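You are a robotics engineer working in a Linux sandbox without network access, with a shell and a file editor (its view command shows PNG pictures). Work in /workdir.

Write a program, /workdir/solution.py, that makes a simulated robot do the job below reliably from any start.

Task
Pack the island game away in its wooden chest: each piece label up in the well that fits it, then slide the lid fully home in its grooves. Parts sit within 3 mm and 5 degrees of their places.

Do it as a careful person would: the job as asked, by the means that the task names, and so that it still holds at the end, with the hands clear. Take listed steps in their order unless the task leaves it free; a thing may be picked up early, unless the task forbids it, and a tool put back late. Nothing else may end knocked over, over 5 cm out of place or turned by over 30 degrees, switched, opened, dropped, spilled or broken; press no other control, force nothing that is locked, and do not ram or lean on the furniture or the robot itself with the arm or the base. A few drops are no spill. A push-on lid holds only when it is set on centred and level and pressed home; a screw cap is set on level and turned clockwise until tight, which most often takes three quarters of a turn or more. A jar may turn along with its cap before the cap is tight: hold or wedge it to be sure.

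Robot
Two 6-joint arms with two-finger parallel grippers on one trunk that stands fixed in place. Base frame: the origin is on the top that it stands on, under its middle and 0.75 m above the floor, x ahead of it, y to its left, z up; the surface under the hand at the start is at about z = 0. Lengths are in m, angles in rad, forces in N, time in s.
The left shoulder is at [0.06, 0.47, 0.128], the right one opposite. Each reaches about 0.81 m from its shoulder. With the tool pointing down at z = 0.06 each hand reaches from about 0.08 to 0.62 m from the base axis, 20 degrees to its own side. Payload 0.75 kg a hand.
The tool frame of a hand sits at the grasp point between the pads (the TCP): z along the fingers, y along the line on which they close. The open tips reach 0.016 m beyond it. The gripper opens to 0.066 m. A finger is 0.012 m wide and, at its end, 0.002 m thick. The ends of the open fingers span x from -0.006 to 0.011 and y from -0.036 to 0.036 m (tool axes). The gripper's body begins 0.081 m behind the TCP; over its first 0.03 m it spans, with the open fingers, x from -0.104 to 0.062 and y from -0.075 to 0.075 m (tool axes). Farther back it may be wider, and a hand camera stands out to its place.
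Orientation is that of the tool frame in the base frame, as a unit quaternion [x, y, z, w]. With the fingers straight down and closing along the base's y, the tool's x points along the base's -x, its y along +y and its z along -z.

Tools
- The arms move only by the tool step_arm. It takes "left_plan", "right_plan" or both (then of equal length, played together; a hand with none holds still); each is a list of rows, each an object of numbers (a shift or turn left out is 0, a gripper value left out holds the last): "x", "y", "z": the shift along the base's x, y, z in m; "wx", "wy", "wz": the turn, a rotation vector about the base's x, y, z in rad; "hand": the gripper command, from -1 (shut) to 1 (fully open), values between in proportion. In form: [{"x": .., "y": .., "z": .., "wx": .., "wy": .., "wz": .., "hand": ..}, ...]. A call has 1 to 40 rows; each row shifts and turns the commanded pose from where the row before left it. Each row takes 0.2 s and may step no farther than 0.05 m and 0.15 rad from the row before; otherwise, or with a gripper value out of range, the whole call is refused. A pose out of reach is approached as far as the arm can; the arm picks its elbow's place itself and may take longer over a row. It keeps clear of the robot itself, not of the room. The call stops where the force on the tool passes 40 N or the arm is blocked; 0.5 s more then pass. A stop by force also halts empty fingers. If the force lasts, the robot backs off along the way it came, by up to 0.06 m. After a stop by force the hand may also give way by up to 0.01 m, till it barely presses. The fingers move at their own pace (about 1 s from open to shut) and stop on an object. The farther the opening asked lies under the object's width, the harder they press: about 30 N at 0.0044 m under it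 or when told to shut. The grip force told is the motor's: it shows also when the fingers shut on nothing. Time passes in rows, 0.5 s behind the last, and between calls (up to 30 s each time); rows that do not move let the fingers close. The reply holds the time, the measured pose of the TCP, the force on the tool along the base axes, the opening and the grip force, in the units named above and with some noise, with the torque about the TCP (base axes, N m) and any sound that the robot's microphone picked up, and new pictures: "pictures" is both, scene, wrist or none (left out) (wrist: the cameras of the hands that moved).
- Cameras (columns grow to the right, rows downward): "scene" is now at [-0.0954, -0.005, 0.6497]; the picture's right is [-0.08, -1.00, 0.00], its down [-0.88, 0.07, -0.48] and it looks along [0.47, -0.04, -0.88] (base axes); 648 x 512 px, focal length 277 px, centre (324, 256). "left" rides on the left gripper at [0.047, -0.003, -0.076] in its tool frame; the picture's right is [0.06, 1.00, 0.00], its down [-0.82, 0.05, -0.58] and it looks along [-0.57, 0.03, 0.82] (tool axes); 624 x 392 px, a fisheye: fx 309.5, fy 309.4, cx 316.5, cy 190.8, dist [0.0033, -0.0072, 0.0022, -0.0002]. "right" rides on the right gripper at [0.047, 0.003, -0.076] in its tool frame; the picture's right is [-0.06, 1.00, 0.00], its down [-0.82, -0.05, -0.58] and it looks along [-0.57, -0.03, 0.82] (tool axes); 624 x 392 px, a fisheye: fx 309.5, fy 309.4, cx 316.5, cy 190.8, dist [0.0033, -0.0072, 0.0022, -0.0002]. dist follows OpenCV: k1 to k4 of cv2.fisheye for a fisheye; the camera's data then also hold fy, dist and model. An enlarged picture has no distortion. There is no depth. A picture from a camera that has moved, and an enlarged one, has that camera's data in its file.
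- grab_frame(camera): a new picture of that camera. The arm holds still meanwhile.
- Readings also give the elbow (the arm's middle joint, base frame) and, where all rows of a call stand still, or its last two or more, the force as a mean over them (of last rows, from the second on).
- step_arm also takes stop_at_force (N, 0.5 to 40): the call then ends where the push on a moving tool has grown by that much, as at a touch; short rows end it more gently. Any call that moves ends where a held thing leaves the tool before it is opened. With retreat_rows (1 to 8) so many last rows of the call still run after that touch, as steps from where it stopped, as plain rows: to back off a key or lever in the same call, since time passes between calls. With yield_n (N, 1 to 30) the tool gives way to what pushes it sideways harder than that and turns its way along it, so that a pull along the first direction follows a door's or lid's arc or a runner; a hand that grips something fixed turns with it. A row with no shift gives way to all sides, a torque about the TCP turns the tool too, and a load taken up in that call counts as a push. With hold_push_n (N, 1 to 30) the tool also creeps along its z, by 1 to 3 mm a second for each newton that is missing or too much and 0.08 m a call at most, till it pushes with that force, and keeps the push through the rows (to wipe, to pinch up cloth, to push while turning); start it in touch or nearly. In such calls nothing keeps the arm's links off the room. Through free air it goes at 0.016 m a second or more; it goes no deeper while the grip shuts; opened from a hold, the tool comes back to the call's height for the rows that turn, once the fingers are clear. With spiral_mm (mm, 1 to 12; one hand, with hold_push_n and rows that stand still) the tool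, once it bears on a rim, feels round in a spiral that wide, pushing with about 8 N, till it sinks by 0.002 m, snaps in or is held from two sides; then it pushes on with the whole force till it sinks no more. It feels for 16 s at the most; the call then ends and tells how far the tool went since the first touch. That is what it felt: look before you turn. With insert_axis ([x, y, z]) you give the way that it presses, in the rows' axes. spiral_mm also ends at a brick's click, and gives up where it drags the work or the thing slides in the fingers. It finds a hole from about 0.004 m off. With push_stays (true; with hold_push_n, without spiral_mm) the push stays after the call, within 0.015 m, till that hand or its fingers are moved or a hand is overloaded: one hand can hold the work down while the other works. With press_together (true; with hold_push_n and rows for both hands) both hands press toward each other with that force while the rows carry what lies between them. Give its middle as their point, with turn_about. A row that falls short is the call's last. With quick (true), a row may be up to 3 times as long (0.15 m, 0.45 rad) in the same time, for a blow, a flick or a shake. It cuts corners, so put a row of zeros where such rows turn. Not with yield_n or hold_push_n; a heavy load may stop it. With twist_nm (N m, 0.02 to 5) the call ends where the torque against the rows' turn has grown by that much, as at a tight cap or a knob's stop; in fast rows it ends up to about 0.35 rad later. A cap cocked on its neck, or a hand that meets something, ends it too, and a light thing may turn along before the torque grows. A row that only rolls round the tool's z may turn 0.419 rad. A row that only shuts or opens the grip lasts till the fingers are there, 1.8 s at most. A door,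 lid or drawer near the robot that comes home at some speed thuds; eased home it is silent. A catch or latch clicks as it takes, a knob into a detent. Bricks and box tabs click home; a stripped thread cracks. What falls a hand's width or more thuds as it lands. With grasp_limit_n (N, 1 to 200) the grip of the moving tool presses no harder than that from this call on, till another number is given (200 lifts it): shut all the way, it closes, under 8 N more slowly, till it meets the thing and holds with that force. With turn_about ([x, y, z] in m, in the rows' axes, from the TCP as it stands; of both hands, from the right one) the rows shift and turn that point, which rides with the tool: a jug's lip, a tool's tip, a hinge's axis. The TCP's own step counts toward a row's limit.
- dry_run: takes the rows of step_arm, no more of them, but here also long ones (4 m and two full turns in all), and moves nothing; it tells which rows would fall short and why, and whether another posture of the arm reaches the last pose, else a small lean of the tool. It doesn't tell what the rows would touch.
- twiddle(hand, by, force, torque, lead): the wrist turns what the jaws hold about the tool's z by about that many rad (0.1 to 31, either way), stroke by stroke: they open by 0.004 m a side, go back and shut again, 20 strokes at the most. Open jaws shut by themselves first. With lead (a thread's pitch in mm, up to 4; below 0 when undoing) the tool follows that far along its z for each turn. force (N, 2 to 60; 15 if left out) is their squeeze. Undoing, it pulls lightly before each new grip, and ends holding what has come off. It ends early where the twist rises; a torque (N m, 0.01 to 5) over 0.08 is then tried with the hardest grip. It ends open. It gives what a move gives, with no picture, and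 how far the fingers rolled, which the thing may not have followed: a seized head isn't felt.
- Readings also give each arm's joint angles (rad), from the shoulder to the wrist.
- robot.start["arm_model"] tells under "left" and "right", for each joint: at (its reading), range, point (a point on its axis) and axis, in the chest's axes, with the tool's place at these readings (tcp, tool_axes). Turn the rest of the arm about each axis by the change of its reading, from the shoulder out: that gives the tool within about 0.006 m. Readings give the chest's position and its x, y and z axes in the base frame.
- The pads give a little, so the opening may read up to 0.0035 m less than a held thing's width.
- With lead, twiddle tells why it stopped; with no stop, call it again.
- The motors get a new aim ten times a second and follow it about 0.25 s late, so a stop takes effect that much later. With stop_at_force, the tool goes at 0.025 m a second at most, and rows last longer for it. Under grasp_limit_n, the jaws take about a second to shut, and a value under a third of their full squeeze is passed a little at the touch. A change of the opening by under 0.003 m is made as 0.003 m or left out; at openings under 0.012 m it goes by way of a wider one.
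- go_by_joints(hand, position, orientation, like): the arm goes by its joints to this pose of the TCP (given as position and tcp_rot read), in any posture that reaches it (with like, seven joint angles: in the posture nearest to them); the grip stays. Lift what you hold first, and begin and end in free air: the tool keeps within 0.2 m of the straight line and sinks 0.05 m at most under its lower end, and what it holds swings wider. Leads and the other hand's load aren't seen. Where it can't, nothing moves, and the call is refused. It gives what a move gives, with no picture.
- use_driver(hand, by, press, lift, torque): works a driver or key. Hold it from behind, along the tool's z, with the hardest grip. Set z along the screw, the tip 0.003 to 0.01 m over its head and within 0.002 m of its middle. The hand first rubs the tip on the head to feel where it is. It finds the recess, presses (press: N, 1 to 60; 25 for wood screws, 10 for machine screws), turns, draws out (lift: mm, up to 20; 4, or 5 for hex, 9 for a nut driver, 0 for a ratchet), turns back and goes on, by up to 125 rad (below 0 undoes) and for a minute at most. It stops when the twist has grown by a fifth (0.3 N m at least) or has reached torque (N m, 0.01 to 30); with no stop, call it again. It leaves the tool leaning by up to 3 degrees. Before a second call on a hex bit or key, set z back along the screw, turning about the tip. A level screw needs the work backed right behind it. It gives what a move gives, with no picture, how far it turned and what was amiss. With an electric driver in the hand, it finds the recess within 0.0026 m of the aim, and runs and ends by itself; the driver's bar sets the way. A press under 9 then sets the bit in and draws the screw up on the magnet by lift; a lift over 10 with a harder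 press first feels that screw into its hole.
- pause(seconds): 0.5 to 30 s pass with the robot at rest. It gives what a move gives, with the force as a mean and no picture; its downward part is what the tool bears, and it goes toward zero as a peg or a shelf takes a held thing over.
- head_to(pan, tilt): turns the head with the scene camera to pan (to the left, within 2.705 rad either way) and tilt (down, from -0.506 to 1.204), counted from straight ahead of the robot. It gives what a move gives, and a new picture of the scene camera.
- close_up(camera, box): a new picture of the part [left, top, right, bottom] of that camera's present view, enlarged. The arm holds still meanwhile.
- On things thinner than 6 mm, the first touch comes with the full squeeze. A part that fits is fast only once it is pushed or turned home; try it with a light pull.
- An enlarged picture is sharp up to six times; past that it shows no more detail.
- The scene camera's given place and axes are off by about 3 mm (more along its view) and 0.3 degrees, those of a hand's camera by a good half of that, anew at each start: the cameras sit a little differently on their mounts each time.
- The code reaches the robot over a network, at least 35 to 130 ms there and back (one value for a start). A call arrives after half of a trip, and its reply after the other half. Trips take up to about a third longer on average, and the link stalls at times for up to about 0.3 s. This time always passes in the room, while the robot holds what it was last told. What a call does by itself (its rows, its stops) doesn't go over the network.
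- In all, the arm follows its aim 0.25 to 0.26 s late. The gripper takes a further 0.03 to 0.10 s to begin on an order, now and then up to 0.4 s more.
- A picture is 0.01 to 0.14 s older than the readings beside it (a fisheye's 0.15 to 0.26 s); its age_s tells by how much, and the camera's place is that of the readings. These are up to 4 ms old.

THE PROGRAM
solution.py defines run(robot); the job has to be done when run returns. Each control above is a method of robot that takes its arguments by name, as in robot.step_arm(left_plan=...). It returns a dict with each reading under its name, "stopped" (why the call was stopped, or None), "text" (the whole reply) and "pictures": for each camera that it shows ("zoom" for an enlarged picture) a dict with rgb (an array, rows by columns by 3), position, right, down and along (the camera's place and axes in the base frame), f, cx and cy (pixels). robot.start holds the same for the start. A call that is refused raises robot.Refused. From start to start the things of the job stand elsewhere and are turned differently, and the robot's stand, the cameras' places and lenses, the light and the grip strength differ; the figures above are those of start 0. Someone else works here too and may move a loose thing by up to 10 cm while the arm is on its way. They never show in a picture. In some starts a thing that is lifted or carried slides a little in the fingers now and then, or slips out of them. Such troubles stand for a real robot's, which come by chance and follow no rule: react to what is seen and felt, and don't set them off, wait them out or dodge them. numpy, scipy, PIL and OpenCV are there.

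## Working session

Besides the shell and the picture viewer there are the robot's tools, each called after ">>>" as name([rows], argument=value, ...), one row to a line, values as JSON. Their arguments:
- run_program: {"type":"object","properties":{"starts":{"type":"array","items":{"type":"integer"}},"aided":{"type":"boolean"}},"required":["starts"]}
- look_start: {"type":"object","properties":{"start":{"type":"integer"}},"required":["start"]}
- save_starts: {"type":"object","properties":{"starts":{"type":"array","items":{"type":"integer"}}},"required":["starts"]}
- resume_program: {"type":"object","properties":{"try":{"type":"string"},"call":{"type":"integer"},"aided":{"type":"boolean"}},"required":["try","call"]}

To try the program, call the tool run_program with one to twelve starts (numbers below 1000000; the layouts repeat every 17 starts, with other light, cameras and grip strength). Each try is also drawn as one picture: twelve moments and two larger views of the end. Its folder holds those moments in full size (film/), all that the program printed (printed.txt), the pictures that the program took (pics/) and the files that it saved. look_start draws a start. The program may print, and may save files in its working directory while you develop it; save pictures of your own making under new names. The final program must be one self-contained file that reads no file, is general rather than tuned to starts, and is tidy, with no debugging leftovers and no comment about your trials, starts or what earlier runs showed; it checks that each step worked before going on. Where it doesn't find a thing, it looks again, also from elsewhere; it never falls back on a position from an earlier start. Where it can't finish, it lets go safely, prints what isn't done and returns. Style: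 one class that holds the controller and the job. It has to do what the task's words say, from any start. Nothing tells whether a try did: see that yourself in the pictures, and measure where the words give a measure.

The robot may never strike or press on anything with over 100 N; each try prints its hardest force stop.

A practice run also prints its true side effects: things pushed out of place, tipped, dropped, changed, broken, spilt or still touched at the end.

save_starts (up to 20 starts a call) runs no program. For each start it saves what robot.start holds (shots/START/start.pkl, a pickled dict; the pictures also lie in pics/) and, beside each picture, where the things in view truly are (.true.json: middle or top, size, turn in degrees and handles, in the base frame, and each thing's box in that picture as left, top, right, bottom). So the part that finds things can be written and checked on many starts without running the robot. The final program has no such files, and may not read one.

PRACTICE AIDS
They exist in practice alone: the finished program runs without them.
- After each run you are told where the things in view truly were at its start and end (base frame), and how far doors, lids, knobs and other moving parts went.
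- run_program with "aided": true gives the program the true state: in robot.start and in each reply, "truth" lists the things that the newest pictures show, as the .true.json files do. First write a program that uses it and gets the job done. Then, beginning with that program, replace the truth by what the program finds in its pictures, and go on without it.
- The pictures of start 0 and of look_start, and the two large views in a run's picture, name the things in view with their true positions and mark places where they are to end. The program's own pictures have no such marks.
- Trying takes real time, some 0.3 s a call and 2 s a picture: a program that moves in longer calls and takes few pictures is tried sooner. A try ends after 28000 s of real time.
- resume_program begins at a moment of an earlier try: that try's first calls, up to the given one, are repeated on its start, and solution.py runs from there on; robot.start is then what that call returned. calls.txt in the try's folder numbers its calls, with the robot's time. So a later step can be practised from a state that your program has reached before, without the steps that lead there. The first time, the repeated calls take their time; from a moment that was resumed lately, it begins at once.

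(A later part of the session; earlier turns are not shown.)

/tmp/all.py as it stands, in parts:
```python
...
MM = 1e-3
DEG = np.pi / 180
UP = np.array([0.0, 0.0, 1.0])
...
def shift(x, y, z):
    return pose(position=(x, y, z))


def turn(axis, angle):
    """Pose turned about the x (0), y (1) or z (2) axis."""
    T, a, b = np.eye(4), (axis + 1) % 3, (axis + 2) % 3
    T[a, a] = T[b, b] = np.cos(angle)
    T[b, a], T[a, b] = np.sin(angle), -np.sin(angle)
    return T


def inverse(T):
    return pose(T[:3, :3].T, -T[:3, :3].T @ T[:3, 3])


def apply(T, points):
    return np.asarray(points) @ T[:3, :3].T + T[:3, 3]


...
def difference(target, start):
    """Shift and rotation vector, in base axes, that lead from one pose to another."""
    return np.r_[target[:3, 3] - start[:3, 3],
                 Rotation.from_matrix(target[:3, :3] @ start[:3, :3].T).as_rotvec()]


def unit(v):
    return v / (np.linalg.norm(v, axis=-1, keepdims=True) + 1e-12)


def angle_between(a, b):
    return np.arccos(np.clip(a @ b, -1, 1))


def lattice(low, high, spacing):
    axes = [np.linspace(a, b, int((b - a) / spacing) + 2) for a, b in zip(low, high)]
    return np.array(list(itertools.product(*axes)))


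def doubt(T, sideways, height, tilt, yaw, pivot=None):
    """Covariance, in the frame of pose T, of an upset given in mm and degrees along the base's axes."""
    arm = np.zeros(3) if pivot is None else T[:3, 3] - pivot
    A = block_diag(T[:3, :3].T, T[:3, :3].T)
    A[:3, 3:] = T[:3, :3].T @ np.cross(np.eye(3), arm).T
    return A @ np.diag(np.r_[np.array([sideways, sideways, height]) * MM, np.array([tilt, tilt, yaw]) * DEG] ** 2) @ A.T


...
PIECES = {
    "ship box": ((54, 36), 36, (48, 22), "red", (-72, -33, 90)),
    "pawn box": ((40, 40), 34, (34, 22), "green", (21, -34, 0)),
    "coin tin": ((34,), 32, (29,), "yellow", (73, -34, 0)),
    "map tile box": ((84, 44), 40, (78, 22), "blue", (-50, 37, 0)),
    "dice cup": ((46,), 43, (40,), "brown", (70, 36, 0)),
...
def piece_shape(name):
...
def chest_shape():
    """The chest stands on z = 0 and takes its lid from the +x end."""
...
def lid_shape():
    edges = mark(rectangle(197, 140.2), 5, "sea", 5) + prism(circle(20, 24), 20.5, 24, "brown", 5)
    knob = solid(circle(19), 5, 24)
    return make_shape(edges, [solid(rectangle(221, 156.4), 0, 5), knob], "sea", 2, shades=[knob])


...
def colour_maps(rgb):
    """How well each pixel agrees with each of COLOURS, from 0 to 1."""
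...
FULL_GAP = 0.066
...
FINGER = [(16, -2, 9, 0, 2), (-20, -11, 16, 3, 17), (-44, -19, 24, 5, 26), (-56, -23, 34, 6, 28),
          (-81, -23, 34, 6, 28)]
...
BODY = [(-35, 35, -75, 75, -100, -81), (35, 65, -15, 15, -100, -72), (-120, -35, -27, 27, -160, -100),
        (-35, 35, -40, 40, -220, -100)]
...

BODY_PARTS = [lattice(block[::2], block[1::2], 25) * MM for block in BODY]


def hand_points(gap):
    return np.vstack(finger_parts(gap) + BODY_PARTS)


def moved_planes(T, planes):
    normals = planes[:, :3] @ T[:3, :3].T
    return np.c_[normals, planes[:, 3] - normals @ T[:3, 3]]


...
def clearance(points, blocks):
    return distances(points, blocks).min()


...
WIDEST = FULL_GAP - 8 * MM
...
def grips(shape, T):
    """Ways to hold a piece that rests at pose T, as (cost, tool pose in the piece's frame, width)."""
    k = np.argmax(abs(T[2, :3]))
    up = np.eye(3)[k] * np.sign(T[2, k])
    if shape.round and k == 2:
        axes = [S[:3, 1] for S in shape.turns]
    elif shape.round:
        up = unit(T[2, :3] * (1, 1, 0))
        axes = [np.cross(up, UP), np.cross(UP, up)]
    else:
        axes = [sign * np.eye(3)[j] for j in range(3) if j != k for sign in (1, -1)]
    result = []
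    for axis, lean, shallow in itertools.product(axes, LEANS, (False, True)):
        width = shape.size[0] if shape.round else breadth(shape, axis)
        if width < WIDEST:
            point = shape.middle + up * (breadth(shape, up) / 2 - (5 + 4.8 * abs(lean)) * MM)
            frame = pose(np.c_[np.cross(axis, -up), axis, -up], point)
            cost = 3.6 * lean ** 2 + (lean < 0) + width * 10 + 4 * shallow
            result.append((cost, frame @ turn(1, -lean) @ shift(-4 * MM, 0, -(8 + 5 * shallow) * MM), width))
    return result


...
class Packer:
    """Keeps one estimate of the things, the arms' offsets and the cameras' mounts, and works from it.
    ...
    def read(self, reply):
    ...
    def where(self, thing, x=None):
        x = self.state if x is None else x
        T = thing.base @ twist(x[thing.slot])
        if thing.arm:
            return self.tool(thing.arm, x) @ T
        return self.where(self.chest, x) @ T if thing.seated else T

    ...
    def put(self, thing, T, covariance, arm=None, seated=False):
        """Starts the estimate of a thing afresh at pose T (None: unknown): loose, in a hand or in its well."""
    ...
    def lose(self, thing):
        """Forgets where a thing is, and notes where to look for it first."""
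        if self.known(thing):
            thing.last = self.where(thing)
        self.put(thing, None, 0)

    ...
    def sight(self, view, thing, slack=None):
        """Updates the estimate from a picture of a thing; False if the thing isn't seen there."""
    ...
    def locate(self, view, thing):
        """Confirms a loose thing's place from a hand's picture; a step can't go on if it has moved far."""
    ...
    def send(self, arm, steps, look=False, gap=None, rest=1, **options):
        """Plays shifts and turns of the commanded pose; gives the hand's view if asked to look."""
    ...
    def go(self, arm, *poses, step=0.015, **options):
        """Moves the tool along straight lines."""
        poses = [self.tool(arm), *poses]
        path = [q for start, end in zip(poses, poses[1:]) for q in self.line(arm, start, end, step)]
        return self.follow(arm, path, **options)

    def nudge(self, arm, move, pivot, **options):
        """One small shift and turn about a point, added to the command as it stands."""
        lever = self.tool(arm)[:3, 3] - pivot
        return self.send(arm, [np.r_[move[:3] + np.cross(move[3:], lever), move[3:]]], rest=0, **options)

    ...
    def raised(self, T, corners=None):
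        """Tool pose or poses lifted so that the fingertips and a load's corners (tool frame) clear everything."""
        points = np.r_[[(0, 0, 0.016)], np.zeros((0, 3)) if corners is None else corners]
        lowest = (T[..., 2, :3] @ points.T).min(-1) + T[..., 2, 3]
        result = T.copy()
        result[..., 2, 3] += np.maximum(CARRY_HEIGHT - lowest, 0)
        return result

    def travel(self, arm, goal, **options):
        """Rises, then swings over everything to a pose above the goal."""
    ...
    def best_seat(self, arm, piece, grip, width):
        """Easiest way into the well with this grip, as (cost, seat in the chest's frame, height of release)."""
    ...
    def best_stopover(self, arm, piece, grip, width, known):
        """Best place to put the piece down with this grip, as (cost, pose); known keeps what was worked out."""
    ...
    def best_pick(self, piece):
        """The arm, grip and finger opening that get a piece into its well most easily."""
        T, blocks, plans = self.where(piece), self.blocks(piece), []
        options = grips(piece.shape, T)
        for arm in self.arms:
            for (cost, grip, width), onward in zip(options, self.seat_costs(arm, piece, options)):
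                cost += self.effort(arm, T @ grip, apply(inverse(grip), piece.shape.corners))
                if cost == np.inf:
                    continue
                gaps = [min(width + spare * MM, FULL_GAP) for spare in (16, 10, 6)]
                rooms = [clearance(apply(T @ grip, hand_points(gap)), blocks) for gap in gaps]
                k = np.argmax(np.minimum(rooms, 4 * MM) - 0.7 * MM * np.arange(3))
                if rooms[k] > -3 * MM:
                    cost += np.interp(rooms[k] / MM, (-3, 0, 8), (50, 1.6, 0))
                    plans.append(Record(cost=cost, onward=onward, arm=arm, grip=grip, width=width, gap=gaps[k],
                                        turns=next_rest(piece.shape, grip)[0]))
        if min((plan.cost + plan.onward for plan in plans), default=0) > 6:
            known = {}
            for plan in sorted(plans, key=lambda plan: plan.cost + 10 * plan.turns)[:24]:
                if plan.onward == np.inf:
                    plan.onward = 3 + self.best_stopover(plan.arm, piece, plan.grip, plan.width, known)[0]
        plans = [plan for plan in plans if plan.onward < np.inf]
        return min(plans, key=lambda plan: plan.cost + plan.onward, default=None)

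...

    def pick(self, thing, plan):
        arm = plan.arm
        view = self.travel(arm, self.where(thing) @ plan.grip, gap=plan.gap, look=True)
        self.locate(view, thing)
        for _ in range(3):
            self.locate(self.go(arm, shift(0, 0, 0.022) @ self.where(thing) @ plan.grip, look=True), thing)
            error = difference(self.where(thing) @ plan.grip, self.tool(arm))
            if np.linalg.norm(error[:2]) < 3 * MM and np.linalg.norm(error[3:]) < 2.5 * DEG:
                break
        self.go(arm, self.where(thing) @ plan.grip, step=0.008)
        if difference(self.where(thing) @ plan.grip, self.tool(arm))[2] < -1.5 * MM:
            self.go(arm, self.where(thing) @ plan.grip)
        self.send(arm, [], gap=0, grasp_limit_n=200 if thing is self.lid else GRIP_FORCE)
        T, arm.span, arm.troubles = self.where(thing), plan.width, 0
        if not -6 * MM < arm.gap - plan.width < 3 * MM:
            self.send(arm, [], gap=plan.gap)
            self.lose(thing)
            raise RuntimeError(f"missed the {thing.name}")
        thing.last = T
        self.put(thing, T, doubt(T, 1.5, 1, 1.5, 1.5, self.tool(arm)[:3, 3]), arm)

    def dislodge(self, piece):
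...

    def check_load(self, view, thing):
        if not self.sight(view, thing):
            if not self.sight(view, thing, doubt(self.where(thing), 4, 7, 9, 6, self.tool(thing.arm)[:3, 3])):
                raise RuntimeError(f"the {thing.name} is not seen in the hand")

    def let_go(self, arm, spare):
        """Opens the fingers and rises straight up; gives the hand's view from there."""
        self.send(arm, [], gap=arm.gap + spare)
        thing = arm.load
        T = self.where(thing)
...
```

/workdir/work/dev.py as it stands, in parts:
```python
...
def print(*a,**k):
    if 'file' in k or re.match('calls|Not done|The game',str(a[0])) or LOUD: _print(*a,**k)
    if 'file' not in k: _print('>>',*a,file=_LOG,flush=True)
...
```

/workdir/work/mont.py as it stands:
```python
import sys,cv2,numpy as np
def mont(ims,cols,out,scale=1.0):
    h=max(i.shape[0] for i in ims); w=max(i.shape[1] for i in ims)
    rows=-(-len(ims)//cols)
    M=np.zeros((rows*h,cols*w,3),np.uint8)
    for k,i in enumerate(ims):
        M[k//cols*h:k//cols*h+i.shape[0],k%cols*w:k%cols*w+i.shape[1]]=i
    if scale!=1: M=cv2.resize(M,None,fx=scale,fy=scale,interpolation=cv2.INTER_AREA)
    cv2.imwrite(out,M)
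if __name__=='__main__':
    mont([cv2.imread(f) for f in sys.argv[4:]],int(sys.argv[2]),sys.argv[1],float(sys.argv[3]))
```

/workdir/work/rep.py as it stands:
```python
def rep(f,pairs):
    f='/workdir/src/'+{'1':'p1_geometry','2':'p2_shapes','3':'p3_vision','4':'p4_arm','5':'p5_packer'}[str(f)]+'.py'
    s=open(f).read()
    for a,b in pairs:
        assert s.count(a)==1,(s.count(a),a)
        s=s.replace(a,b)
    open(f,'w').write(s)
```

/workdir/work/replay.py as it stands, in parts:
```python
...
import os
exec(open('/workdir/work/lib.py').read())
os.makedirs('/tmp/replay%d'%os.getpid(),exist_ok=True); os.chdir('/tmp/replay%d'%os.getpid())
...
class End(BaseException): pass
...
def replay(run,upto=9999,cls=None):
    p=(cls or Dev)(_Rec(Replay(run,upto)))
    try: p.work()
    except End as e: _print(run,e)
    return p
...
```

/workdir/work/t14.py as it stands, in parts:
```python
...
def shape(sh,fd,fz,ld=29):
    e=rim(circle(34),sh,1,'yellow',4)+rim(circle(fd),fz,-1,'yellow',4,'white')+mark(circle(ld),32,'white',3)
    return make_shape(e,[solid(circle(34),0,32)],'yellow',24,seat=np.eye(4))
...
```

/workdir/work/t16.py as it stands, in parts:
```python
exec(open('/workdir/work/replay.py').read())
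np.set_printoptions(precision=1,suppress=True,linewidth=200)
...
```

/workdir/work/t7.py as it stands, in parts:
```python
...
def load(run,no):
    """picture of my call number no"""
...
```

View /tmp/m.png

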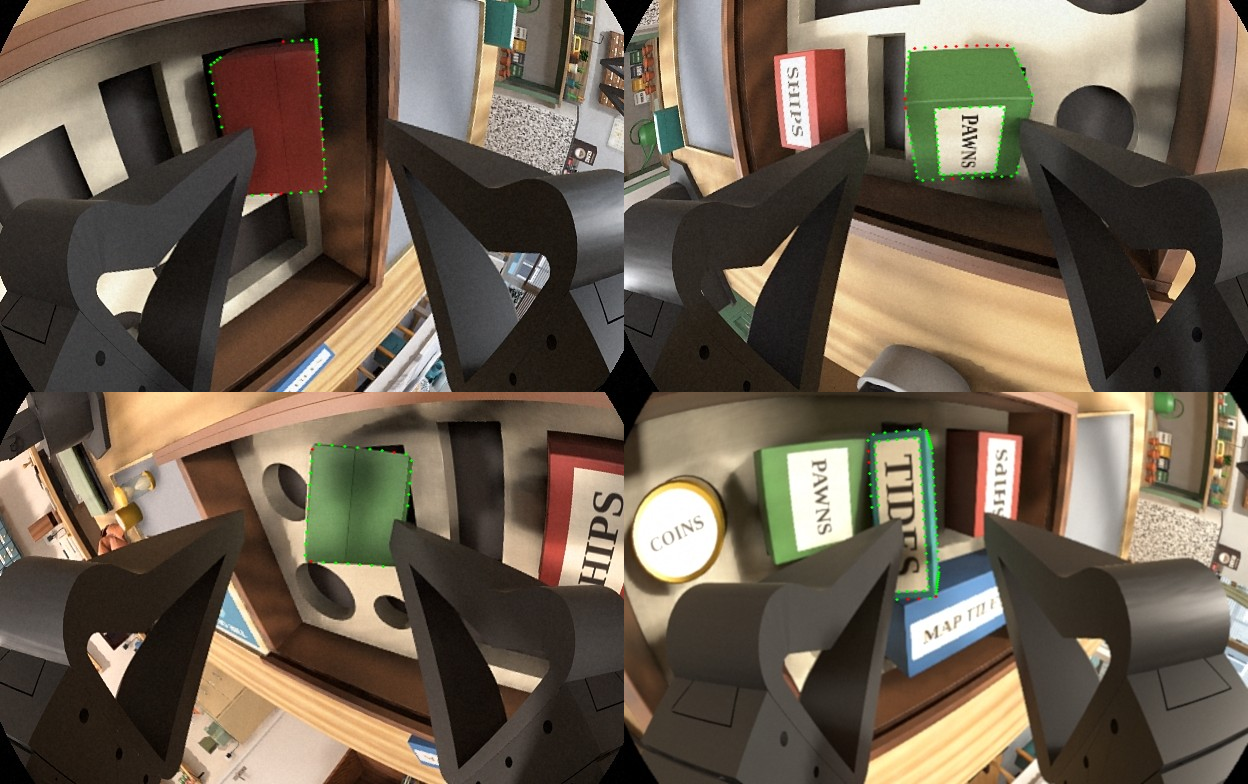

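```bash
cd /workdir && awk '/^#42[7-9] |^#4[3-9][0-9] |^>>/{ if ($1==">>") {if (on) print} else {on=1; print} } /^#49[0-9] /{exit}' runs/019_start4/dev.txt | grep -v "see .* chest" | grep -v misfit | cut -c1-200 | tail -62
```

```text
#427 t1864   see right sand timer  OK sup 0.82 con 0.57 n71 surp 0 inn [ 0.1 -0.9  1.5] [-0.8  0.5  1.4] vs truth [-3.5  1.4  1.7] tilt 72
#427 t1864   see right sand timer  OK sup 0.76 con 0.59 n57 surp 0 inn [-0.1 -0.1 -0.4] [-0.2  0.8 -0.5] vs truth [-3.3  1.1  1.2] tilt 72
#427 t1864   see right sand timer  OK sup 0.78 con 0.57 n46 surp 0 inn [ 0.2  0.4 -0.7] [ 0.2 -0.2 -0.2] vs truth [-3.1  1.3  0.8] tilt 72
#427 t1864   see head sand timer  OK sup 0.87 con 0.58 n56 surp 0 inn [-0.1  0.4 -0.3] [-0.   0.1  0.1] vs truth [-3.2  1.4  0.7] tilt 72
#427 t1864 IDENTIFY sand timer 4 True vs truth [-3.2  1.4  0.7] tilt 72 est tilt 71
#427 t1864 PICK sand timer right lean 19 w 24 cost 1.7 onward 21.0 q [ 1.1  0.2  1.9 -0.3  0.7  0.8]
#428 t1884   see right sand timer  OK sup 0.92 con 0.66 n55 surp 0 inn [-1.2 -0.7 -0.3] [-0.2  0.5 -0.2] vs truth [-3.2  1.4  0.6] tilt 72
#429 t1885   see right sand timer  OK sup 0.86 con 0.64 n54 surp 1 inn [-0.2 -0.3  0. ] [-0.   0.1  0. ] vs truth [-3.2  1.4  0.6] tilt 72
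#431 t1889   held gap 22.9 force 9.9 grip err [-0.5 -1.4  0.8 -0.1 -0.2  0.4]
#431 t1889 PUT DOWN sand timer [ 100.  -228.1   12. ]
>> #432 STOPPED stopped in row 18 (right hand): the held thing left the tool; the commanded pose is now the measured one
>> #432 heard thud
>> stopped in row 18 (right hand): the held thing left the tool; the commanded pose is now the measured one
#440 t1927   see right sand timer  OK sup 0.89 con 0.65 n70 surp 0 inn [ 0.2 -0.2 -1. ] [-0.  -0.  -0.1] vs truth [-3.6  0.9 -0.2] tilt 90
#440 t1927   see right sand timer  OK sup 0.88 con 0.66 n69 surp 0 inn [0.3 0.3 0.3] [-0.7 -0.1 -0.3] vs truth [-3.5  0.9  0.2] tilt 90
#440 t1927   see right sand timer  OK sup 0.82 con 0.64 n71 surp 0 inn [ 0.1  0.1 -0. ] [0.3 0.1 0.1] vs truth [-3.4  0.9 -0. ] tilt 90
#440 t1927   see head sand timer  OK sup 0.91 con 0.67 n71 surp 0 inn [ 0.  -0.1 -0.1] [ 0.1 -0.   0.1] vs truth [-3.4  0.9 -0.1] tilt 90
#440 t1927 IDENTIFY sand timer 4 True vs truth [-3.4  0.9 -0.1] tilt 90 est tilt 90
#440 t1927 PICK sand timer right lean 0 w 24 cost 0.2 onward 21.0 q [ 1.4 -0.   2.3 -0.   0.8 -0.4]
#441 t1945   see right sand timer  OK sup 0.88 con 0.67 n70 surp 1 inn [ 0.1 -0.2 -1. ] [-0.5  0.   0.1] vs truth [-3.4  0.9 -0. ] tilt 90
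#442 t1947   see right sand timer  OK sup 0.93 con 0.68 n68 surp 0 inn [ 0.  -0.4  0.2] [-0.2 -0.  -0. ] vs truth [-3.4  0.9  0.1] tilt 90
#444 t1951   held gap 22.9 force 9.7 grip err [-0.1  0.4  1.9  0.  -0.1  0.2]
#444 t1951 PUT DOWN sand timer [ 100.  -184.1   11.9]
>> #445 STOPPED stopped in row 6 (right hand): the held thing left the tool; the commanded pose is now the measured one
>> stopped in row 6 (right hand): the held thing left the tool; the commanded pose is now the measured one
#453 t1986   see right sand timer  OK sup 0.93 con 0.67 n69 surp 0 inn [-0.3  0.4  0.6] [ 1.6  0.3 -0.2] vs truth [-3.2  1.6  0.3] tilt 90
#453 t1986   see right sand timer  OK sup 0.84 con 0.64 n69 surp 0 inn [ 0.5 -0.  -0.8] [-1.3 -0.2 -0.3] vs truth [-2.9  1.4 -0.2] tilt 90
#453 t1986   see right sand timer  OK sup 0.84 con 0.62 n46 surp 0 inn [ 0.1  0.3 -0.1] [-0.3 -0.1 -0.2] vs truth [-2.8  1.4 -0.2] tilt 90
#453 t1986   see head sand timer  OK sup 0.92 con 0.68 n70 surp 0 inn [ 0.1 -0.5  0.2] [0.4 0.1 0.2] vs truth [-2.8  1.3 -0.2] tilt 90
#453 t1986 IDENTIFY sand timer 4 True vs truth [-2.8  1.3 -0.2] tilt 90 est tilt 90
#453 t1986 PICK sand timer right lean 10 w 24 cost 0.6 onward 21.0 q [ 1.4 -0.   2.4  0.1  0.6 -0.6]
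#454 t2004   see right sand timer  OK sup 0.92 con 0.68 n69 surp 0 inn [ 0.5 -0.4 -0.7] [-0.3  0.   0.3] vs truth [-2.8  1.3 -0.2] tilt 90
#455 t2006   see right sand timer  OK sup 0.86 con 0.68 n68 surp 0 inn [ 0.3 -0.3  0.5] [ 0.1 -0.  -0.1] vs truth [-2.8  1.4 -0.2] tilt 90
#457 t2010   held gap 22.9 force 9.8 grip err [ 0.9 -1.2 -0.1 -0.2 -0.2  0.1]
#457 t2010 PUT DOWN sand timer [ 100.  -184.1   12. ]
#458 t2014   see right sand timer held OK sup 0.84 con 0.68 n68 surp 5 inn [ 1.7 -0.3 -1.5] [ 2.3 -0.7 -0.1] vs truth [-4.   2.   0.4] tilt 92
#462 t2020   see right sand timer  OK sup 0.93 con 0.67 n70 surp 0 inn [-1.6  0.8 -1. ] [-0.3  0.   0.1] vs truth [-3.3  2.3 -0.3] tilt 90
#462 t2020 PICK sand timer right lean -0 w 24 cost 0.2 onward 21.0 q [ 1.4 -0.   2.3 -0.   0.8 -0.2]
#463 t2025   see right sand timer  OK sup 0.92 con 0.67 n70 surp 0 inn [-0.3 -0.  -0.1] [-0.2  0.   0.1] vs truth [-3.2  2.7 -0.1] tilt 90
#464 t2028   see right sand timer  OK sup 0.92 con 0.68 n69 surp 0 inn [-0.  -0.5  0.4] [ 0.  -0.   0.1] vs truth [-3.2  2.6  0.1] tilt 90
#466 t2031   held gap 22.9 force 9.8 grip err [ 0.2 -1.1  1.1 -0.2 -0.  -0.1]
#466 t2031 PUT DOWN sand timer [ 100.  -184.1   12. ]
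#467 t2034   see right sand timer held OK sup 0.86 con 0.68 n68 surp 1 inn [ 1.5 -0.2  0.8] [ 0.4 -0.6 -0.1] vs truth [-3.6  3.3  0.3] tilt 90
#471 t2042   see right sand timer  OK sup 0.92 con 0.66 n70 surp 0 inn [-2.6  0.1  0.5] [-0.3  0.  -0.1] vs truth [-3.2  3.6  0.5] tilt 90
#471 t2042 PICK sand timer right lean -40 w 24 cost 5.3 onward 9.3 q [ 1.5  0.4  1.9 -0.1  1.5 -0.1]
#472 t2047   see right sand timer  OK sup 0.91 con 0.67 n70 surp 0 inn [-0.4  0.6 -1.4] [ 0.5 -0.   0. ] vs truth [-3.3  2.6  0.1] tilt 90
#473 t2050   see right sand timer  OK sup 0.88 con 0.68 n70 surp 3 inn [-0.3 -0.7  0.4] [ 0.3 -0.   0.1] vs truth [-3.5  2.   0.4] tilt 90
#476 t2054   held gap 22.9 force 9.9 grip err [ 0.3 -0.3  3.3  0.1  0.8  0. ]
#476 t2054 PUT DOWN sand timer [272.9 206.1  49. ]
#477 t2061   see right sand timer held OK sup 0.71 con 0.43 n68 surp 2 inn [ 0.1 -0.3  0.8] [ 1.5 -1.4 -0.1] vs truth [-1.9 -0.8  0.1] tilt 179
#481 t2067   see right sand timer  OK sup 0.91 con 0.65 n48 surp 0 inn [ 0.   1.5 -0.3] [-0.2 -0.2  0.1] vs truth [-1.9  0.7  0.1] tilt 180
#483 t2079 PICK sand timer left lean 20 w 24 cost 0.7 onward 0.7 q [-0.9 -0.1  2.3  0.   0.5 -0.2]
#484 t2085   see left sand timer  OK sup 0.82 con 0.56 n62 surp 0 inn [-1.3  2.  -1.4] [-0.2 -0.8 -0.1] vs truth [-2.5  1.2 -0.1] tilt 180
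#485 t2087   see left sand timer  OK sup 0.81 con 0.56 n64 surp 4 inn [ 0.  -1.3 -0.1] [-0.3 -0.2 -0.5] vs truth [-2.8  0.5 -0.6] tilt 180
#487 t2091   held gap 22.9 force 9.9 grip err [2.3 0.7 1.9 0.4 0.2 0.3]
#487 t2091 INSERT sand timer release 0 q [-1.2  0.9  0.9  0.   1.1 -0.3]
#488 t2097   see left sand timer held OK sup 0.75 con 0.47 n48 surp 2 inn [-0.9  1.2  1.2] [-0.1  1.7  0. ] vs truth [-4.3 -1.4  2. ] tilt 178
#489 t2100   see left sand timer held OK sup 0.74 con 0.40 n38 surp 65 inn [ 1.6 -0.  -0.2] [-0.3 -1.7 -0. ] vs truth [-5.8  0.  -0.6] tilt 179
```

```bash
cd /workdir && grep -n -B8 -A6 "^>> left hand out of reach" runs/019_start4/dev.txt | cut -c1-220; grep -n -B8 -A1 "^>> the map tile box is not seen" runs/019_start1/dev.txt | cut -c1-220;  grep -n -B8 -A1 "^>> the tide card box is not seen" runs/019_start4/dev.txt | cut -c1-220; grep -n -B6 -A1 "^>> the dice cup is not where" runs/019_start1/dev.txt | cut -c1-220
```

```text
301-#256 t1000   misfit off 0.88 h 1.3 tilt 0.8 xy 0.13 0.81 yaw 0.11 F [ 0.3 -0.2  1.1]
302-#258 t1004   see left chest  OK sup 0.88 con 0.47 n228 surp 3 inn [ 0.9 -0.1  0.7] [-0.   0.1 -0.2] vs truth [-3.4  1.6  0.3] tilt 0
303-#258 t1004   see left map tile box  OK sup 0.93 con 0.56 n123 surp 1 inn [-0.  -0.3  0.3] [ 0.3 -0.3 -0.5] vs truth [-2.6  1.5  0.3] tilt 0
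304-#258 t1004   DONE map tile box [ 0.3 -0.1  0.1  0.1  0.2 -0.4]
305-#258 t1004 PICK dice cup left lean 20 w 46 cost 0.9 onward 0.1 q [-0.3  0.4  1.7 -0.   0.7 -0.2]
306-#259 t1011   see left dice cup  OK sup 0.93 con 0.61 n101 surp 4 inn [-3.  -3.7  0.8] [-0.3 -0.6 -0.2] vs truth [-1.7  2.5  0.8] tilt 0
307-#260 t1012   see left dice cup  OK sup 0.92 con 0.59 n113 surp 1 inn [ 0.3 -0.2 -0.7] [-0.1 -0.6 -0.2] vs truth [-2.1  2.8  0.1] tilt 0
308-#262 t1017   held gap 42.4 force 8.8 grip err [ 1.3  1.7  1.  -0.2  0.3 -0.4]
309:>> left hand out of reach, approached as far as the arm can
310-#265 t1025 INSERT dice cup release 0 q [-1.1  0.8  1.  -0.   1.  -0.1]
311-#266 t1028   see left dice cup held OK sup 0.74 con 0.46 n90 surp 2 inn [ 2.4  0.2 -1.1] [-0.6 -0.4  0.3] vs truth [0.3 3.  0.5] tilt 2
312-#266 t1028   see left chest  OK sup 0.82 con 0.53 n71 surp 1 inn [1.6 3.5 0.6] [0.7 0.2 0.2] vs truth [-3.3  1.4  0.3] tilt 0
313-#267 t1030   see left dice cup held OK sup 0.68 con 0.46 n89 surp 2 inn [ 0.1 -0.3 -0.1] [-0.1 -0.1  1.8] vs truth [-1.6  0.4  0.2] tilt 2
314-#267 t1030   see left chest  OK sup 0.84 con 0.46 n94 surp 0 inn [ 0.1 -0.2  0.1] [ 0.   0.2 -0.1] vs truth [-3.2  1.3  0.3] tilt 0
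315-#267 t1030   misfit off 4.03 h 19.2 tilt 0.4 xy -0.74 -3.96 yaw -0.00 F [ 1.2 -2.1 -0.1]
181-#159 t486 IDENTIFY map tile box 4 True vs truth [3.7 5.3 0.3] tilt 30 est tilt 30
182-#159 t486 PICK map tile box left lean -0 w 44 cost 1.8 onward 1.2 q [-1.3  0.6  1.4  0.6  1.   0.1]
183-#160 t508   see left map tile box  OK sup 0.96 con 0.65 n129 surp 0 inn [ 0.7 -0.5 -0.7] [-0.2  0.3 -0.1] vs truth [3.7 5.3 0.3] tilt 30
184-#161 t510   see left map tile box  OK sup 0.91 con 0.66 n130 surp 0 inn [0.  0.  0.3] [-0. -0. -0.] vs truth [3.7 5.3 0.3] tilt 30
185-#163 t517   held gap 40.8 force 11.8 grip err [-0.6 -1.4 -1.3 -0.3 -0.2  0. ]
186-#163 t517 INSERT map tile box release 0 q [-1.1  0.7  1.   0.   1.3  0.5]
187-#164 t520   see left map tile box held FAIL sup 0.47 con -0.07 n44 surp 6 inn [-0.9  3.7  4.8] [ 0.2 -0.4 -0. ] vs truth [ 0.4  2.5 74.2] tilt 89
188-#164 t520   see left map tile box held FAIL sup 0.46 con -0.07 n45 surp 8 inn [-0.8  4.   5.2] [ 0.4 -0.7 -0.1] vs truth [ 0.4  2.5 74.2] tilt 89
189:>> the map tile box is not seen in the hand
190-#171 t548   see left chest  OK sup 0.77 con 0.39 n374 surp 0 inn [ 2.4  3.2 -0.3] [ 0.3 -0.1  0.7] vs truth [1.1 2.4 0. ] tilt 0
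399-#333 t1350 IDENTIFY tide card box 4 True vs truth [-3.5  3.9  3.5] tilt 40 est tilt 38
400-#333 t1350 PICK tide card box left lean -1 w 21 cost 46.1 onward 0.2 q [-1.3  0.3  1.9  0.1  0.3 -1.8]
401-#334 t1373   see left tide card box  OK sup 0.85 con 0.63 n86 surp 10 inn [ 1.6 -1.4 -2.2] [-0.4 -2.   0.6] vs truth [-3.8  4.   3.2] tilt 40
402-#335 t1374   see left tide card box  OK sup 0.82 con 0.61 n85 surp 2 inn [ 0.4 -0.4 -0.1] [-0.3 -0.2  0.1] vs truth [-3.9  4.   3.1] tilt 40
403-#338 t1384   held gap 17.7 force 10.0 grip err [ 0.9 -4.5 -3.2  0.7 -0.  -0.4]
404-#338 t1384 INSERT tide card box release 0 q [-1.3  0.7  1.  -0.   1.4  1.4]
405-#339 t1392   see left tide card box held FAIL sup 0.15 con 0.09 n60 surp 4 inn [-1.2  4.4 -1.5] [1.5 0.7 0.3] vs truth [-1.1  3.1 51.8] tilt 42
406-#339 t1392   see left tide card box held FAIL sup 0.37 con 0.34 n58 surp 57 inn [-4.8 -6.5 -2.9] [-10.9   2.8   0.9] vs truth [-1.1  3.1 51.8] tilt 42
407:>> the tide card box is not seen in the hand
408-#349 t1436   see right chest  OK sup 0.71 con 0.31 n310 surp 6 inn [ 1.1 -1.2  2.7] [1.5 0.4 1. ] vs truth [-3.7  6.2  0.2] tilt 0
270-#241 t741 PUT DOWN dice cup [149.4 -36.4   0. ]
271-#242 t746   see left dice cup held OK sup 0.88 con 0.57 n93 surp 2 inn [ 0.4 -0.9 -1.8] [-0.5 -0.   0.3] vs truth [ 4.8  1.6 -3.7] tilt 1
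272-#246 t753   see left dice cup  OK sup 0.96 con 0.69 n116 surp 1 inn [ 1.8  4.  -2.3] [ 0.  -0.  -3.3] vs truth [ 2.9  2.9 -0.9] tilt 0
273-#247 t762 PICK dice cup right lean -0 w 46 cost 0.5 onward 0.1 q [ 1.4  0.4  1.6  0.   1.2 -0.1]
274-#248 t770   see right dice cup  OK sup 0.96 con 0.67 n116 surp 3 inn [ 5.6 -2.4  2.8] [ 1.1 -0.7 -1.3] vs truth [ 5.3 -2.7 -1.3] tilt 0
275-#249 t772   see right dice cup  FAIL sup 0.03 con 0.01 n116 surp 3 inn [ 0.5 -0.9 -0. ] [0. 0. 0.] vs truth [ 47.3 -57.7  -1.3] tilt 0
276:>> the dice cup is not where it was
277-#257 t805   see right chest  OK sup 0.86 con 0.40 n203 surp 1 inn [ 1.   3.1 -3.8] [-0.5  0.3  0.4] vs truth [1.4 2.4 0. ] tilt 0
```

```bash
cd /workdir && cat work/lib.py; cat work/rep.py; cat work/t10.py; ls runs | tr '\n' ' '; nproc; free -g | head -2; grep -h "offsets" runs/018_*/dev.txt runs/019_*/dev.txt | cut -c1-150; sed -n 1,16p runs/019_start1/calls.txt | cut -c1-120
```

```text
import glob,sys,pickle,time
src=''.join(open(f).read() for f in sorted(glob.glob('/workdir/src/p*.py')))
exec(compile(src,'all.py','exec'))
open('/tmp/all.py','w').write(src)
sys.path.insert(0,'/workdir/work')
from mont import mont
np.set_printoptions(precision=2,suppress=True,linewidth=200)
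def draw(view,shape,f,im=None):
    if im is None: im=view.lens['rgb'][:,:,::-1].copy()
    for u,g in zip(project(view,apply(f.pose,shape.points[f.rows])),f.good):
        cv2.circle(im,(int(round(u[0]*16)),int(round(u[1]*16))),16,(0,255,0) if g else (0,0,255),-1,cv2.LINE_AA,4)
    return im
TN={'chest':'wooden game chest','lid':'sliding lid'}
def truth_pose(truth,name):
    t=[t for t in truth if t['name']==TN.get(name,name)][0]
    y=t['yaw']+(90 if name in('ship box','tide card box') else 0)
    return shift(t['centre'][0],t['centre'][1],t['foot_top_z'][0])@turn(2,y*DEG)
def rep(f,pairs):
    f='/workdir/src/'+{'1':'p1_geometry','2':'p2_shapes','3':'p3_vision','4':'p4_arm','5':'p5_packer'}[str(f)]+'.py'
    s=open(f).read()
    for a,b in pairs:
        assert s.count(a)==1,(s.count(a),a)
        s=s.replace(a,b)
    open(f,'w').write(s)
exec(open('/workdir/work/cases.py').read())
C=load_cases(); ims=[]
for k in [int(a) for a in sys.argv[1:]]:
    p,piece,place,views,t,centre=open_case(C[k][1]); t0=time.time()
    p.lid.shape=lid_shape(); p.chest.shape=chest_shape()
    for a in p.arms: a.load=None
    for v in views: p.sight(v,p.chest)
    ok=p.identify(views,piece,place[:2]-0.18,place[:2]+0.18,2)
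    if not ok: print(k,piece.name,'NOT FOUND'); continue
    T=p.where(piece); fits=[p.match(v,piece,0) for v in views]
    e=apply(p.where(p.chest),p.chest.shape.middle)-pickle.loads(C[k][1])[4]['wooden game chest']['centre']
    print(k,piece.name[:5],'err',((p.middle(piece)-t['centre']-e)*1e3).round(0),'tilt %.0f true %d'%(np.arccos(T[2,2])/DEG,t['tilt']),' '.join('%.2f/%.2f%s'%(f.support,f.contrast,'B'*bool(f.blank)) if f else '-' for f in fits),'%.0fs'%(time.time()-t0),end=' ')
    try:
        if p.sits(piece): print('sits'); continue
        p.overview=views[-1]; p.free_spots=lambda piece: at_height(lattice((0.15,0.18),(0.42,0.33),0.03),0.005)
        t0=time.time(); plan=p.best_pick(piece); print(plan.arm.side,'w%.0f gap%.0f cost %.1f onward %.1f turns %s %.0fs'%(plan.width*1e3,plan.gap*1e3,plan.cost,plan.onward,plan.turns,time.time()-t0),flush=True)
    except RuntimeError as e: print(e,flush=True)
002_start1 003_start0 004_start0 005_start1 006_start1 007_start17 007_start19 007_start21 007_start24 007_start26 007_start27 007_start28 007_start29 007_start31 007_start32 007_start43 007_start56 008_start0 009_start0 010_start0 010_start1 011_start0 011_start1 011_start2 012_start0 012_start1 012_start2 012_start3 012_start4 012_start5 013_start0 013_start1 013_start9 014_start0 014_start9 015_start0 015_start3 015_start4 015_start5 016_start0 016_start3 016_start6 016_start9 017_start102 017_start103 017_start104 017_start106 017_start107 017_start109 017_start110 017_start112 017_start113 018_start1 018_start126 018_start128 018_start2 018_start4 018_start5 019_start1 019_start126 019_start4 2
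               total        used        free      shared  buff/cache   available
Mem:               3           0           3           0           0           3
#212 t446 left offsets [ 2.  -0.2  0.2 -2.9  2.5 -0.5] mount [ 0.9 -0.  -2.3  0.4  1.9 -0. ]
#212 t446 right offsets [ 0.9  0.5  0.1 -0.9 -3.  -1.7] mount [-0.4 -0.8 -0.2  1.8  1.9  0.2]
#230 t536 left offsets [-0.2  0.8 -0.3  1.3  1.7 -0.3] mount [-1.5  1.8 -3.3  1.6  3.9 -0.5]
#230 t536 right offsets [-1.2  0.  -0.   2.6  1.4 -0.8] mount [-0.8 -0.8 -1.6 -3.8  3.6 -0.7]
#225 t467 left offsets [ 0.9  0.3  0.1 -2.   0.5 -2.7] mount [ 0.3 -0.4 -1.8  0.3  1.7 -0.7]
#225 t467 right offsets [-1.5 -1.1  1.8  4.1 -0.4 -2.9] mount [ 0.1  0.6  0.6  0.7  2.5 -0.5]
#216 t451 left offsets [ 0.4  0.4 -0.7  0.2  1.8  1.7] mount [ 0.7 -1.4 -2.2  2.6  2.7  0.5]
#216 t451 right offsets [ 0.3  0.7 -0.7 -1.   0.4 -1.1] mount [-0.4  1.8 -1.8  0.2  0.7 -0.1]
#249 t619 left offsets [-0.9  0.5 -0.4  2.9  0.4  3. ] mount [-0.1 -0.3 -2.  -1.5  3.3 -0.1]
#249 t619 right offsets [-1.3  0.1 -0.1  2.1  0.3  3.5] mount [-1.8 -0.6  0.7 -3.4  4.9  0.5]
#260 t606 left offsets [ 1.3  0.1 -0.3 -3.9 -0.4 -0.6] mount [ 1.1  0.5 -2.1  0.8  1.7  0.1]
#260 t606 right offsets [ 0.  -0.6  0.4  0.7 -1.1 -1.4] mount [ 2.2  1.2 -0.2 -7.   1.  -1. ]
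1 5.5 s step_arm
2 11.6 s step_arm
3 12.7 s head_to
4 13.1 s close_up
5 13.4 s close_up
6 13.8 s close_up
7 14.2 s close_up
8 14.6 s close_up
9 15.0 s close_up
10 35.7 s step_arm
11 42.5 s step_arm
12 44.5 s step_arm
13 46.3 s step_arm
14 47.3 s step_arm
15 48.6 s step_arm
16 53.9 s step_arm
```

```bash
cd /workdir && cp -r src /tmp/src_019 && cat > work/bases.py <<'EOF'
"""pickles packer states after the survey"""
exec(open('/workdir/work/replay.py').read())
class B(Dev):
    def pack(s,piece): raise End('survey done')
for run in sys.argv[1:]:
    p=replay(run,40,B)
    v=Record(**{k:x for k,x in vars(p.overview).items() if k not in('rgb','maps','im')})
    st={k:x for k,x in vars(p).items() if k not in('robot','overview','lastfit')}
    pickle.dump((st,v),open('/workdir/work/bases/%s.pkl'%run,'wb'))
EOF
mkdir -p work/bases; (python3 work/bases.py 018_start1 018_start2 018_start4 018_start5 018_start126 018_start128 017_start102 2>&1 | tail -8) & (python3 work/bases.py 017_start103 017_start104 017_start106 017_start107 017_start109 017_start110 017_start112 017_start113 2>&1 | tail -8); wait; ls work/bases
```

```text
018_start1 survey done
018_start2 survey done
018_start4 survey done
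018_start5 survey done
018_start126 survey done
018_start128 survey done
017_start102 survey done
017_start103 survey done
017_start104 survey done
017_start106 survey done
017_start107 survey done
017_start109 survey done
017_start110 survey done
017_start112 survey done
017_start113 survey done
017_start102.pkl
017_start103.pkl
017_start104.pkl
017_start106.pkl
017_start107.pkl
017_start109.pkl
017_start110.pkl
017_start112.pkl
017_start113.pkl
018_start1.pkl
018_start126.pkl
018_start128.pkl
018_start2.pkl
018_start4.pkl
018_start5.pkl
```

```bash
cd /workdir && python3 - <<'EOF'
exec(open('/workdir/work/rep.py').read())
rep(4,[('''BODY_PARTS = [lattice(block[::2], block[1::2], 25) * MM for block in BODY]
''','''BODY_PARTS = [lattice(block[::2], block[1::2], 25) * MM for block in BODY]
HAND_CORNERS = np.vstack([lattice(block[::2], block[1::2], 1000) for block in BODY + [(0, 0, -36, 36, 16, 16)]]) * MM
'''),
('''def moved_planes(''','''def backed_off(T, corners):
    """Tool pose drawn back from a grip, steeply but not across the fingers, till their tips have left the corners."""
    way = unit(UP - T[:3, 1] * T[2, 1])
    tips = apply(T, [(x * MM, 0, FINGER[0][0] * MM) for x in FINGER[0][1:3]])
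    return shift(*way * ((corners @ way).max() - (tips @ way).min() + 6 * MM)) @ T


def moved_planes(''')])
rep(5,[('''        if width < WIDEST:
''','''        if width < FULL_GAP - 3 * MM:
'''),
('''width * 10 + 4 * shallow
''','''width * 10 + 4 * shallow + 8 * (width > WIDEST)
'''),
('''so that the fingertips and a load's corners (tool frame) clear everything."""
        points = np.r_[[(0, 0, 0.016)], np.zeros((0, 3)) if corners is None else corners]
''','''so that the hand and a load's corners (tool frame) clear everything."""
        points = HAND_CORNERS if corners is None else np.r_[HAND_CORNERS, corners]
'''),
('''        options = grips(piece.shape, T)
        for arm in self.arms:
''','''        options, corners = grips(piece.shape, T), apply(T, piece.shape.corners)
        for arm in self.arms:
'''),
('''                rooms = [clearance(apply(T @ grip, hand_points(gap)), blocks) for gap in gaps]
''','''                way = T @ grip, backed_off(T @ grip, corners)
                rooms = [clearance(np.vstack([apply(S, hand_points(gap)) for S in way]), blocks) for gap in gaps]
'''),
('''    def pick(self, thing, plan):
        arm = plan.arm
        view = self.travel(arm, self.where(thing) @ plan.grip, gap=plan.gap, look=True)
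        self.locate(view, thing)
        for _ in range(3):
            self.locate(self.go(arm, shift(0, 0, 0.022) @ self.where(thing) @ plan.grip, look=True), thing)
            error = difference(self.where(thing) @ plan.grip, self.tool(arm))
            if np.linalg.norm(error[:2]) < 3 * MM and np.linalg.norm(error[3:]) < 2.5 * DEG:
                break
        self.go(arm, self.where(thing) @ plan.grip, step=0.008)
''','''    def before_grip(self, thing, plan):
        return backed_off(self.where(thing) @ plan.grip, apply(self.where(thing), thing.shape.corners))

    def pick(self, thing, plan):
        arm = plan.arm
        self.locate(self.travel(arm, self.before_grip(thing, plan), gap=plan.gap, look=True), thing)
        self.locate(self.go(arm, self.before_grip(thing, plan), look=True), thing)
        for _ in range(5):
            tool = self.tool(arm)
            error = difference(self.before_grip(thing, plan), tool)
            centred = abs(error[:3] @ tool[:3, 1]) < (plan.gap - plan.width) / 6
            if centred and np.linalg.norm(error[:3]) < 4 * MM and np.linalg.norm(error[3:]) < 2.5 * DEG:
                break
            self.locate(self.nudge(arm, 0.8 * error, tool[:3, 3], look=True), thing)
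        self.go(arm, self.where(thing) @ plan.grip, step=0.008)
'''),
('''        T, arm.span, arm.troubles = self.where(thing), plan.width, 0
        if not -6 * MM < arm.gap - plan.width < 3 * MM:
            self.send(arm, [], gap=plan.gap)
            self.lose(thing)
            raise RuntimeError(f"missed the {thing.name}")
        thing.last = T
        self.put(thing, T, doubt(T, 1.5, 1, 1.5, 1.5, self.tool(arm)[:3, 3]), arm)
''','''        if not -6 * MM < arm.gap - plan.width < 5 * MM:
            self.send(arm, [], gap=plan.gap)
            self.lose(thing)
            raise RuntimeError(f"missed the {thing.name}")
        self.note_held(thing, plan)

    def note_held(self, thing, plan):
        """From now on the thing's place is reckoned from the hand, midway between its fingers."""
        arm = plan.arm
        thing.last, arm.span, arm.troubles = self.where(thing), plan.width, 0
        T = inverse(self.tool(arm)) @ thing.last
        T[1, 3] -= (T @ plan.grip)[1, 3]
        self.put(thing, self.tool(arm) @ T, doubt(turn(0, np.pi / 2) @ T, 1.5, 0.3, 1.5, 1.5, np.zeros(3)), arm)
'''),
('''    def check_load(self, view, thing):
        if not self.sight(view, thing):
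            if not self.sight(view, thing, doubt(self.where(thing), 4, 7, 9, 6, self.tool(thing.arm)[:3, 3])):
                raise RuntimeError(f"the {thing.name} is not seen in the hand")
''','''    def check_load(self, view, thing):
        """Confirms how a thing lies in the fingers; a step can't go on if it has turned far in them."""
        before = self.where(thing)
        if not self.sight(view, thing):
            if not self.sight(view, thing, doubt(before, 4, 7, 9, 6, self.tool(thing.arm)[:3, 3])):
                raise RuntimeError(f"the {thing.name} is not seen in the hand")
        if angle_between(before[:3, 2], self.where(thing)[:3, 2]) > 10 * DEG:
            raise RuntimeError(f"the {thing.name} has turned in the fingers")
''')])
EOF
cat > work/sim.py <<'EOF'
"""noise-free planner simulation"""
exec(open('/workdir/work/lib.py').read())
def base(run):
    st,v=pickle.load(open('/workdir/work/bases/%s.pkl'%run,'rb')); p=Packer.__new__(Packer); vars(p).update(st)
    v.rgb=v.lens['rgb'].astype(np.float32); v.maps=colour_maps(v.rgb); p.overview=v
    p.chest.shape,p.lid.shape=chest_shape(),lid_shape()
    for t in p.pieces: t.shape=piece_shape(t.name)
    p.pieces.sort(key=lambda t:list(PIECES).index(t.name))
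    return p
RUNS=sorted(f.split('/')[-1][:-4] for f in glob.glob('/workdir/work/bases/*.pkl'))
def seat(p,t): p.put(t,p.where(p.chest)@t.shape.seat,np.eye(6)*1e-8,seated=True)
def chain(p,piece,limit=6):
    out=[]
    for k in range(limit):
        if p.where(piece)[2,2]<-0.5 and not piece.shape.label.any():
            p.put(piece,p.where(piece)@shift(0,0,piece.shape.size[2])@turn(0,np.pi),np.eye(6)*1e-8)
        plan=p.best_pick(piece)
        if plan is None: return False,out+['NONE']
        T=p.where(piece)@plan.grip
        s='%s w%.0f l%.0f r%.0f %.1f+%.1f'%(plan.arm.side[0],plan.width*1e3,np.arcsin(np.clip(-T[2,0],-1,1))/DEG,np.arcsin(T[2,1])/DEG,plan.cost,plan.onward)
        _,st,rel=p.best_seat(plan.arm,piece,plan.grip,plan.width)
        if st is not None: return True,out+[s+' seat%.0f'%(rel*1e3)]
        _,spot=p.best_stopover(plan.arm,piece,plan.grip,plan.width,{})
        if spot is None: return False,out+[s,'NOSPOT']
        out.append(s+' ->(%.0f,%.0f)'%tuple(apply(spot,piece.shape.middle)[:2]*1e3)); p.put(piece,spot,np.eye(6)*1e-8)
    return False,out+['LOOP']
EOF
cat > work/sim1.py <<'EOF'
"""normal job: costs for an order"""
exec(open('/workdir/work/sim.py').read())
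order=sys.argv[1].split(',')
for run in RUNS[int(sys.argv[2])::int(sys.argv[3])]:
    p=base(run); print(run,end=' ')
    for name in order:
        t=[t for t in p.pieces if t.name.startswith(name)][0]; ok,out=chain(p,t); seat(p,t)
        print(name,'|'.join(o.split(' ',4)[-1] for o in out),end=';  ')
    print(flush=True)
EOF
export OMP_NUM_THREADS=1; time ( python3 work/sim1.py ship,pawn,coin,map,dice,tide,sand 0 3 > /tmp/a.txt & python3 work/sim1.py tide,map,ship,pawn,coin,dice,sand 0 3 > /tmp/b.txt; wait); cat /tmp/a.txt; echo; cat /tmp/b.txt
```

```text
017_start102 ship 0.4+1.9 seat6;  pawn 0.9+0.2 seat0;  coin 0.3+0.0 seat0;  map 2.5+5.0 ->(100,-206)|0.6+1.5 seat2;  dice 0.5+3.6 ->(174,-12)|0.5+0.1 seat0;  tide 0.3+0.1 seat0;  sand 0.3+0.0 seat0;  
017_start106 ship 0.4+1.9 seat6;  pawn 0.5+0.2 seat0;  coin 0.3+0.0 seat0;  map 1.0+2.0 seat6;  dice 0.5+3.6 ->(149,12)|0.5+0.1 seat0;  tide 0.2+0.1 seat0;  sand 0.2+0.0 seat0;  
017_start110 ship 0.4+1.9 seat6;  pawn 0.9+1.5 seat6;  coin 0.3+0.0 seat0;  map 0.6+1.6 seat0;  dice 0.9+3.6 ->(100,-109)|0.6+0.0 seat0;  tide 0.3+0.2 seat0;  sand 0.2+0.0 seat0;  
018_start1 ship 0.4+1.9 seat6;  pawn 0.9+0.1 seat0;  coin 0.4+0.0 seat0;  map 0.4+1.2 seat0;  dice 0.5+3.6 ->(149,12)|0.5+0.1 seat0;  tide 0.3+0.1 seat0;  sand 0.2+0.0 seat0;  
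018_start2 ship 2.5+5.4 ->(125,-61)|0.4+1.9 seat6;  pawn 0.5+0.4 seat0;  coin 0.3+0.0 seat0;  map 0.5+1.4 seat0;  dice 0.5+3.6 ->(174,12)|0.5+0.1 seat0;  tide 0.2+0.1 seat0;  sand 0.2+0.0 seat0;  

017_start102 tide 0.3+0.1 seat0;  map 2.5+5.0 ->(100,-206)|0.6+1.5 seat2;  ship 0.4+1.9 seat6;  pawn 0.5+1.0 seat2;  coin 0.3+0.0 seat0;  dice 0.5+3.6 ->(174,-12)|0.5+0.1 seat0;  sand 0.3+0.0 seat0;  
017_start106 tide 0.2+0.1 seat0;  map 1.0+2.0 seat6;  ship 0.4+1.9 seat6;  pawn 0.5+0.5 seat0;  coin 0.3+0.0 seat0;  dice 0.5+3.6 ->(149,12)|0.5+0.1 seat0;  sand 0.2+0.0 seat0;  
017_start110 tide 0.3+0.2 seat0;  map 0.6+1.6 seat0;  ship 0.4+1.9 seat6;  pawn 0.9+1.5 seat6;  coin 0.3+0.0 seat0;  dice 0.9+3.6 ->(100,-109)|0.6+0.0 seat0;  sand 0.2+0.0 seat0;  
018_start1 tide 0.3+0.1 seat0;  map 0.4+1.2 seat0;  ship 0.4+1.9 seat6;  pawn 0.9+0.8 seat2;  coin 0.4+0.0 seat0;  dice 0.5+3.6 ->(149,12)|0.5+0.1 seat0;  sand 0.2+0.0 seat0;  
018_start2 tide 0.2+0.1 seat0;  map 0.5+1.4 seat0;  ship 2.5+5.4 ->(125,-61)|0.4+1.9 seat6;  pawn 0.5+0.7 seat0;  coin 0.3+0.0 seat0;  dice 0.5+3.6 ->(174,12)|0.5+0.1 seat0;  sand 0.2+0.0 seat0;  
real	0m54.311s
user	1m32.195s
sys	0m0.389s
```

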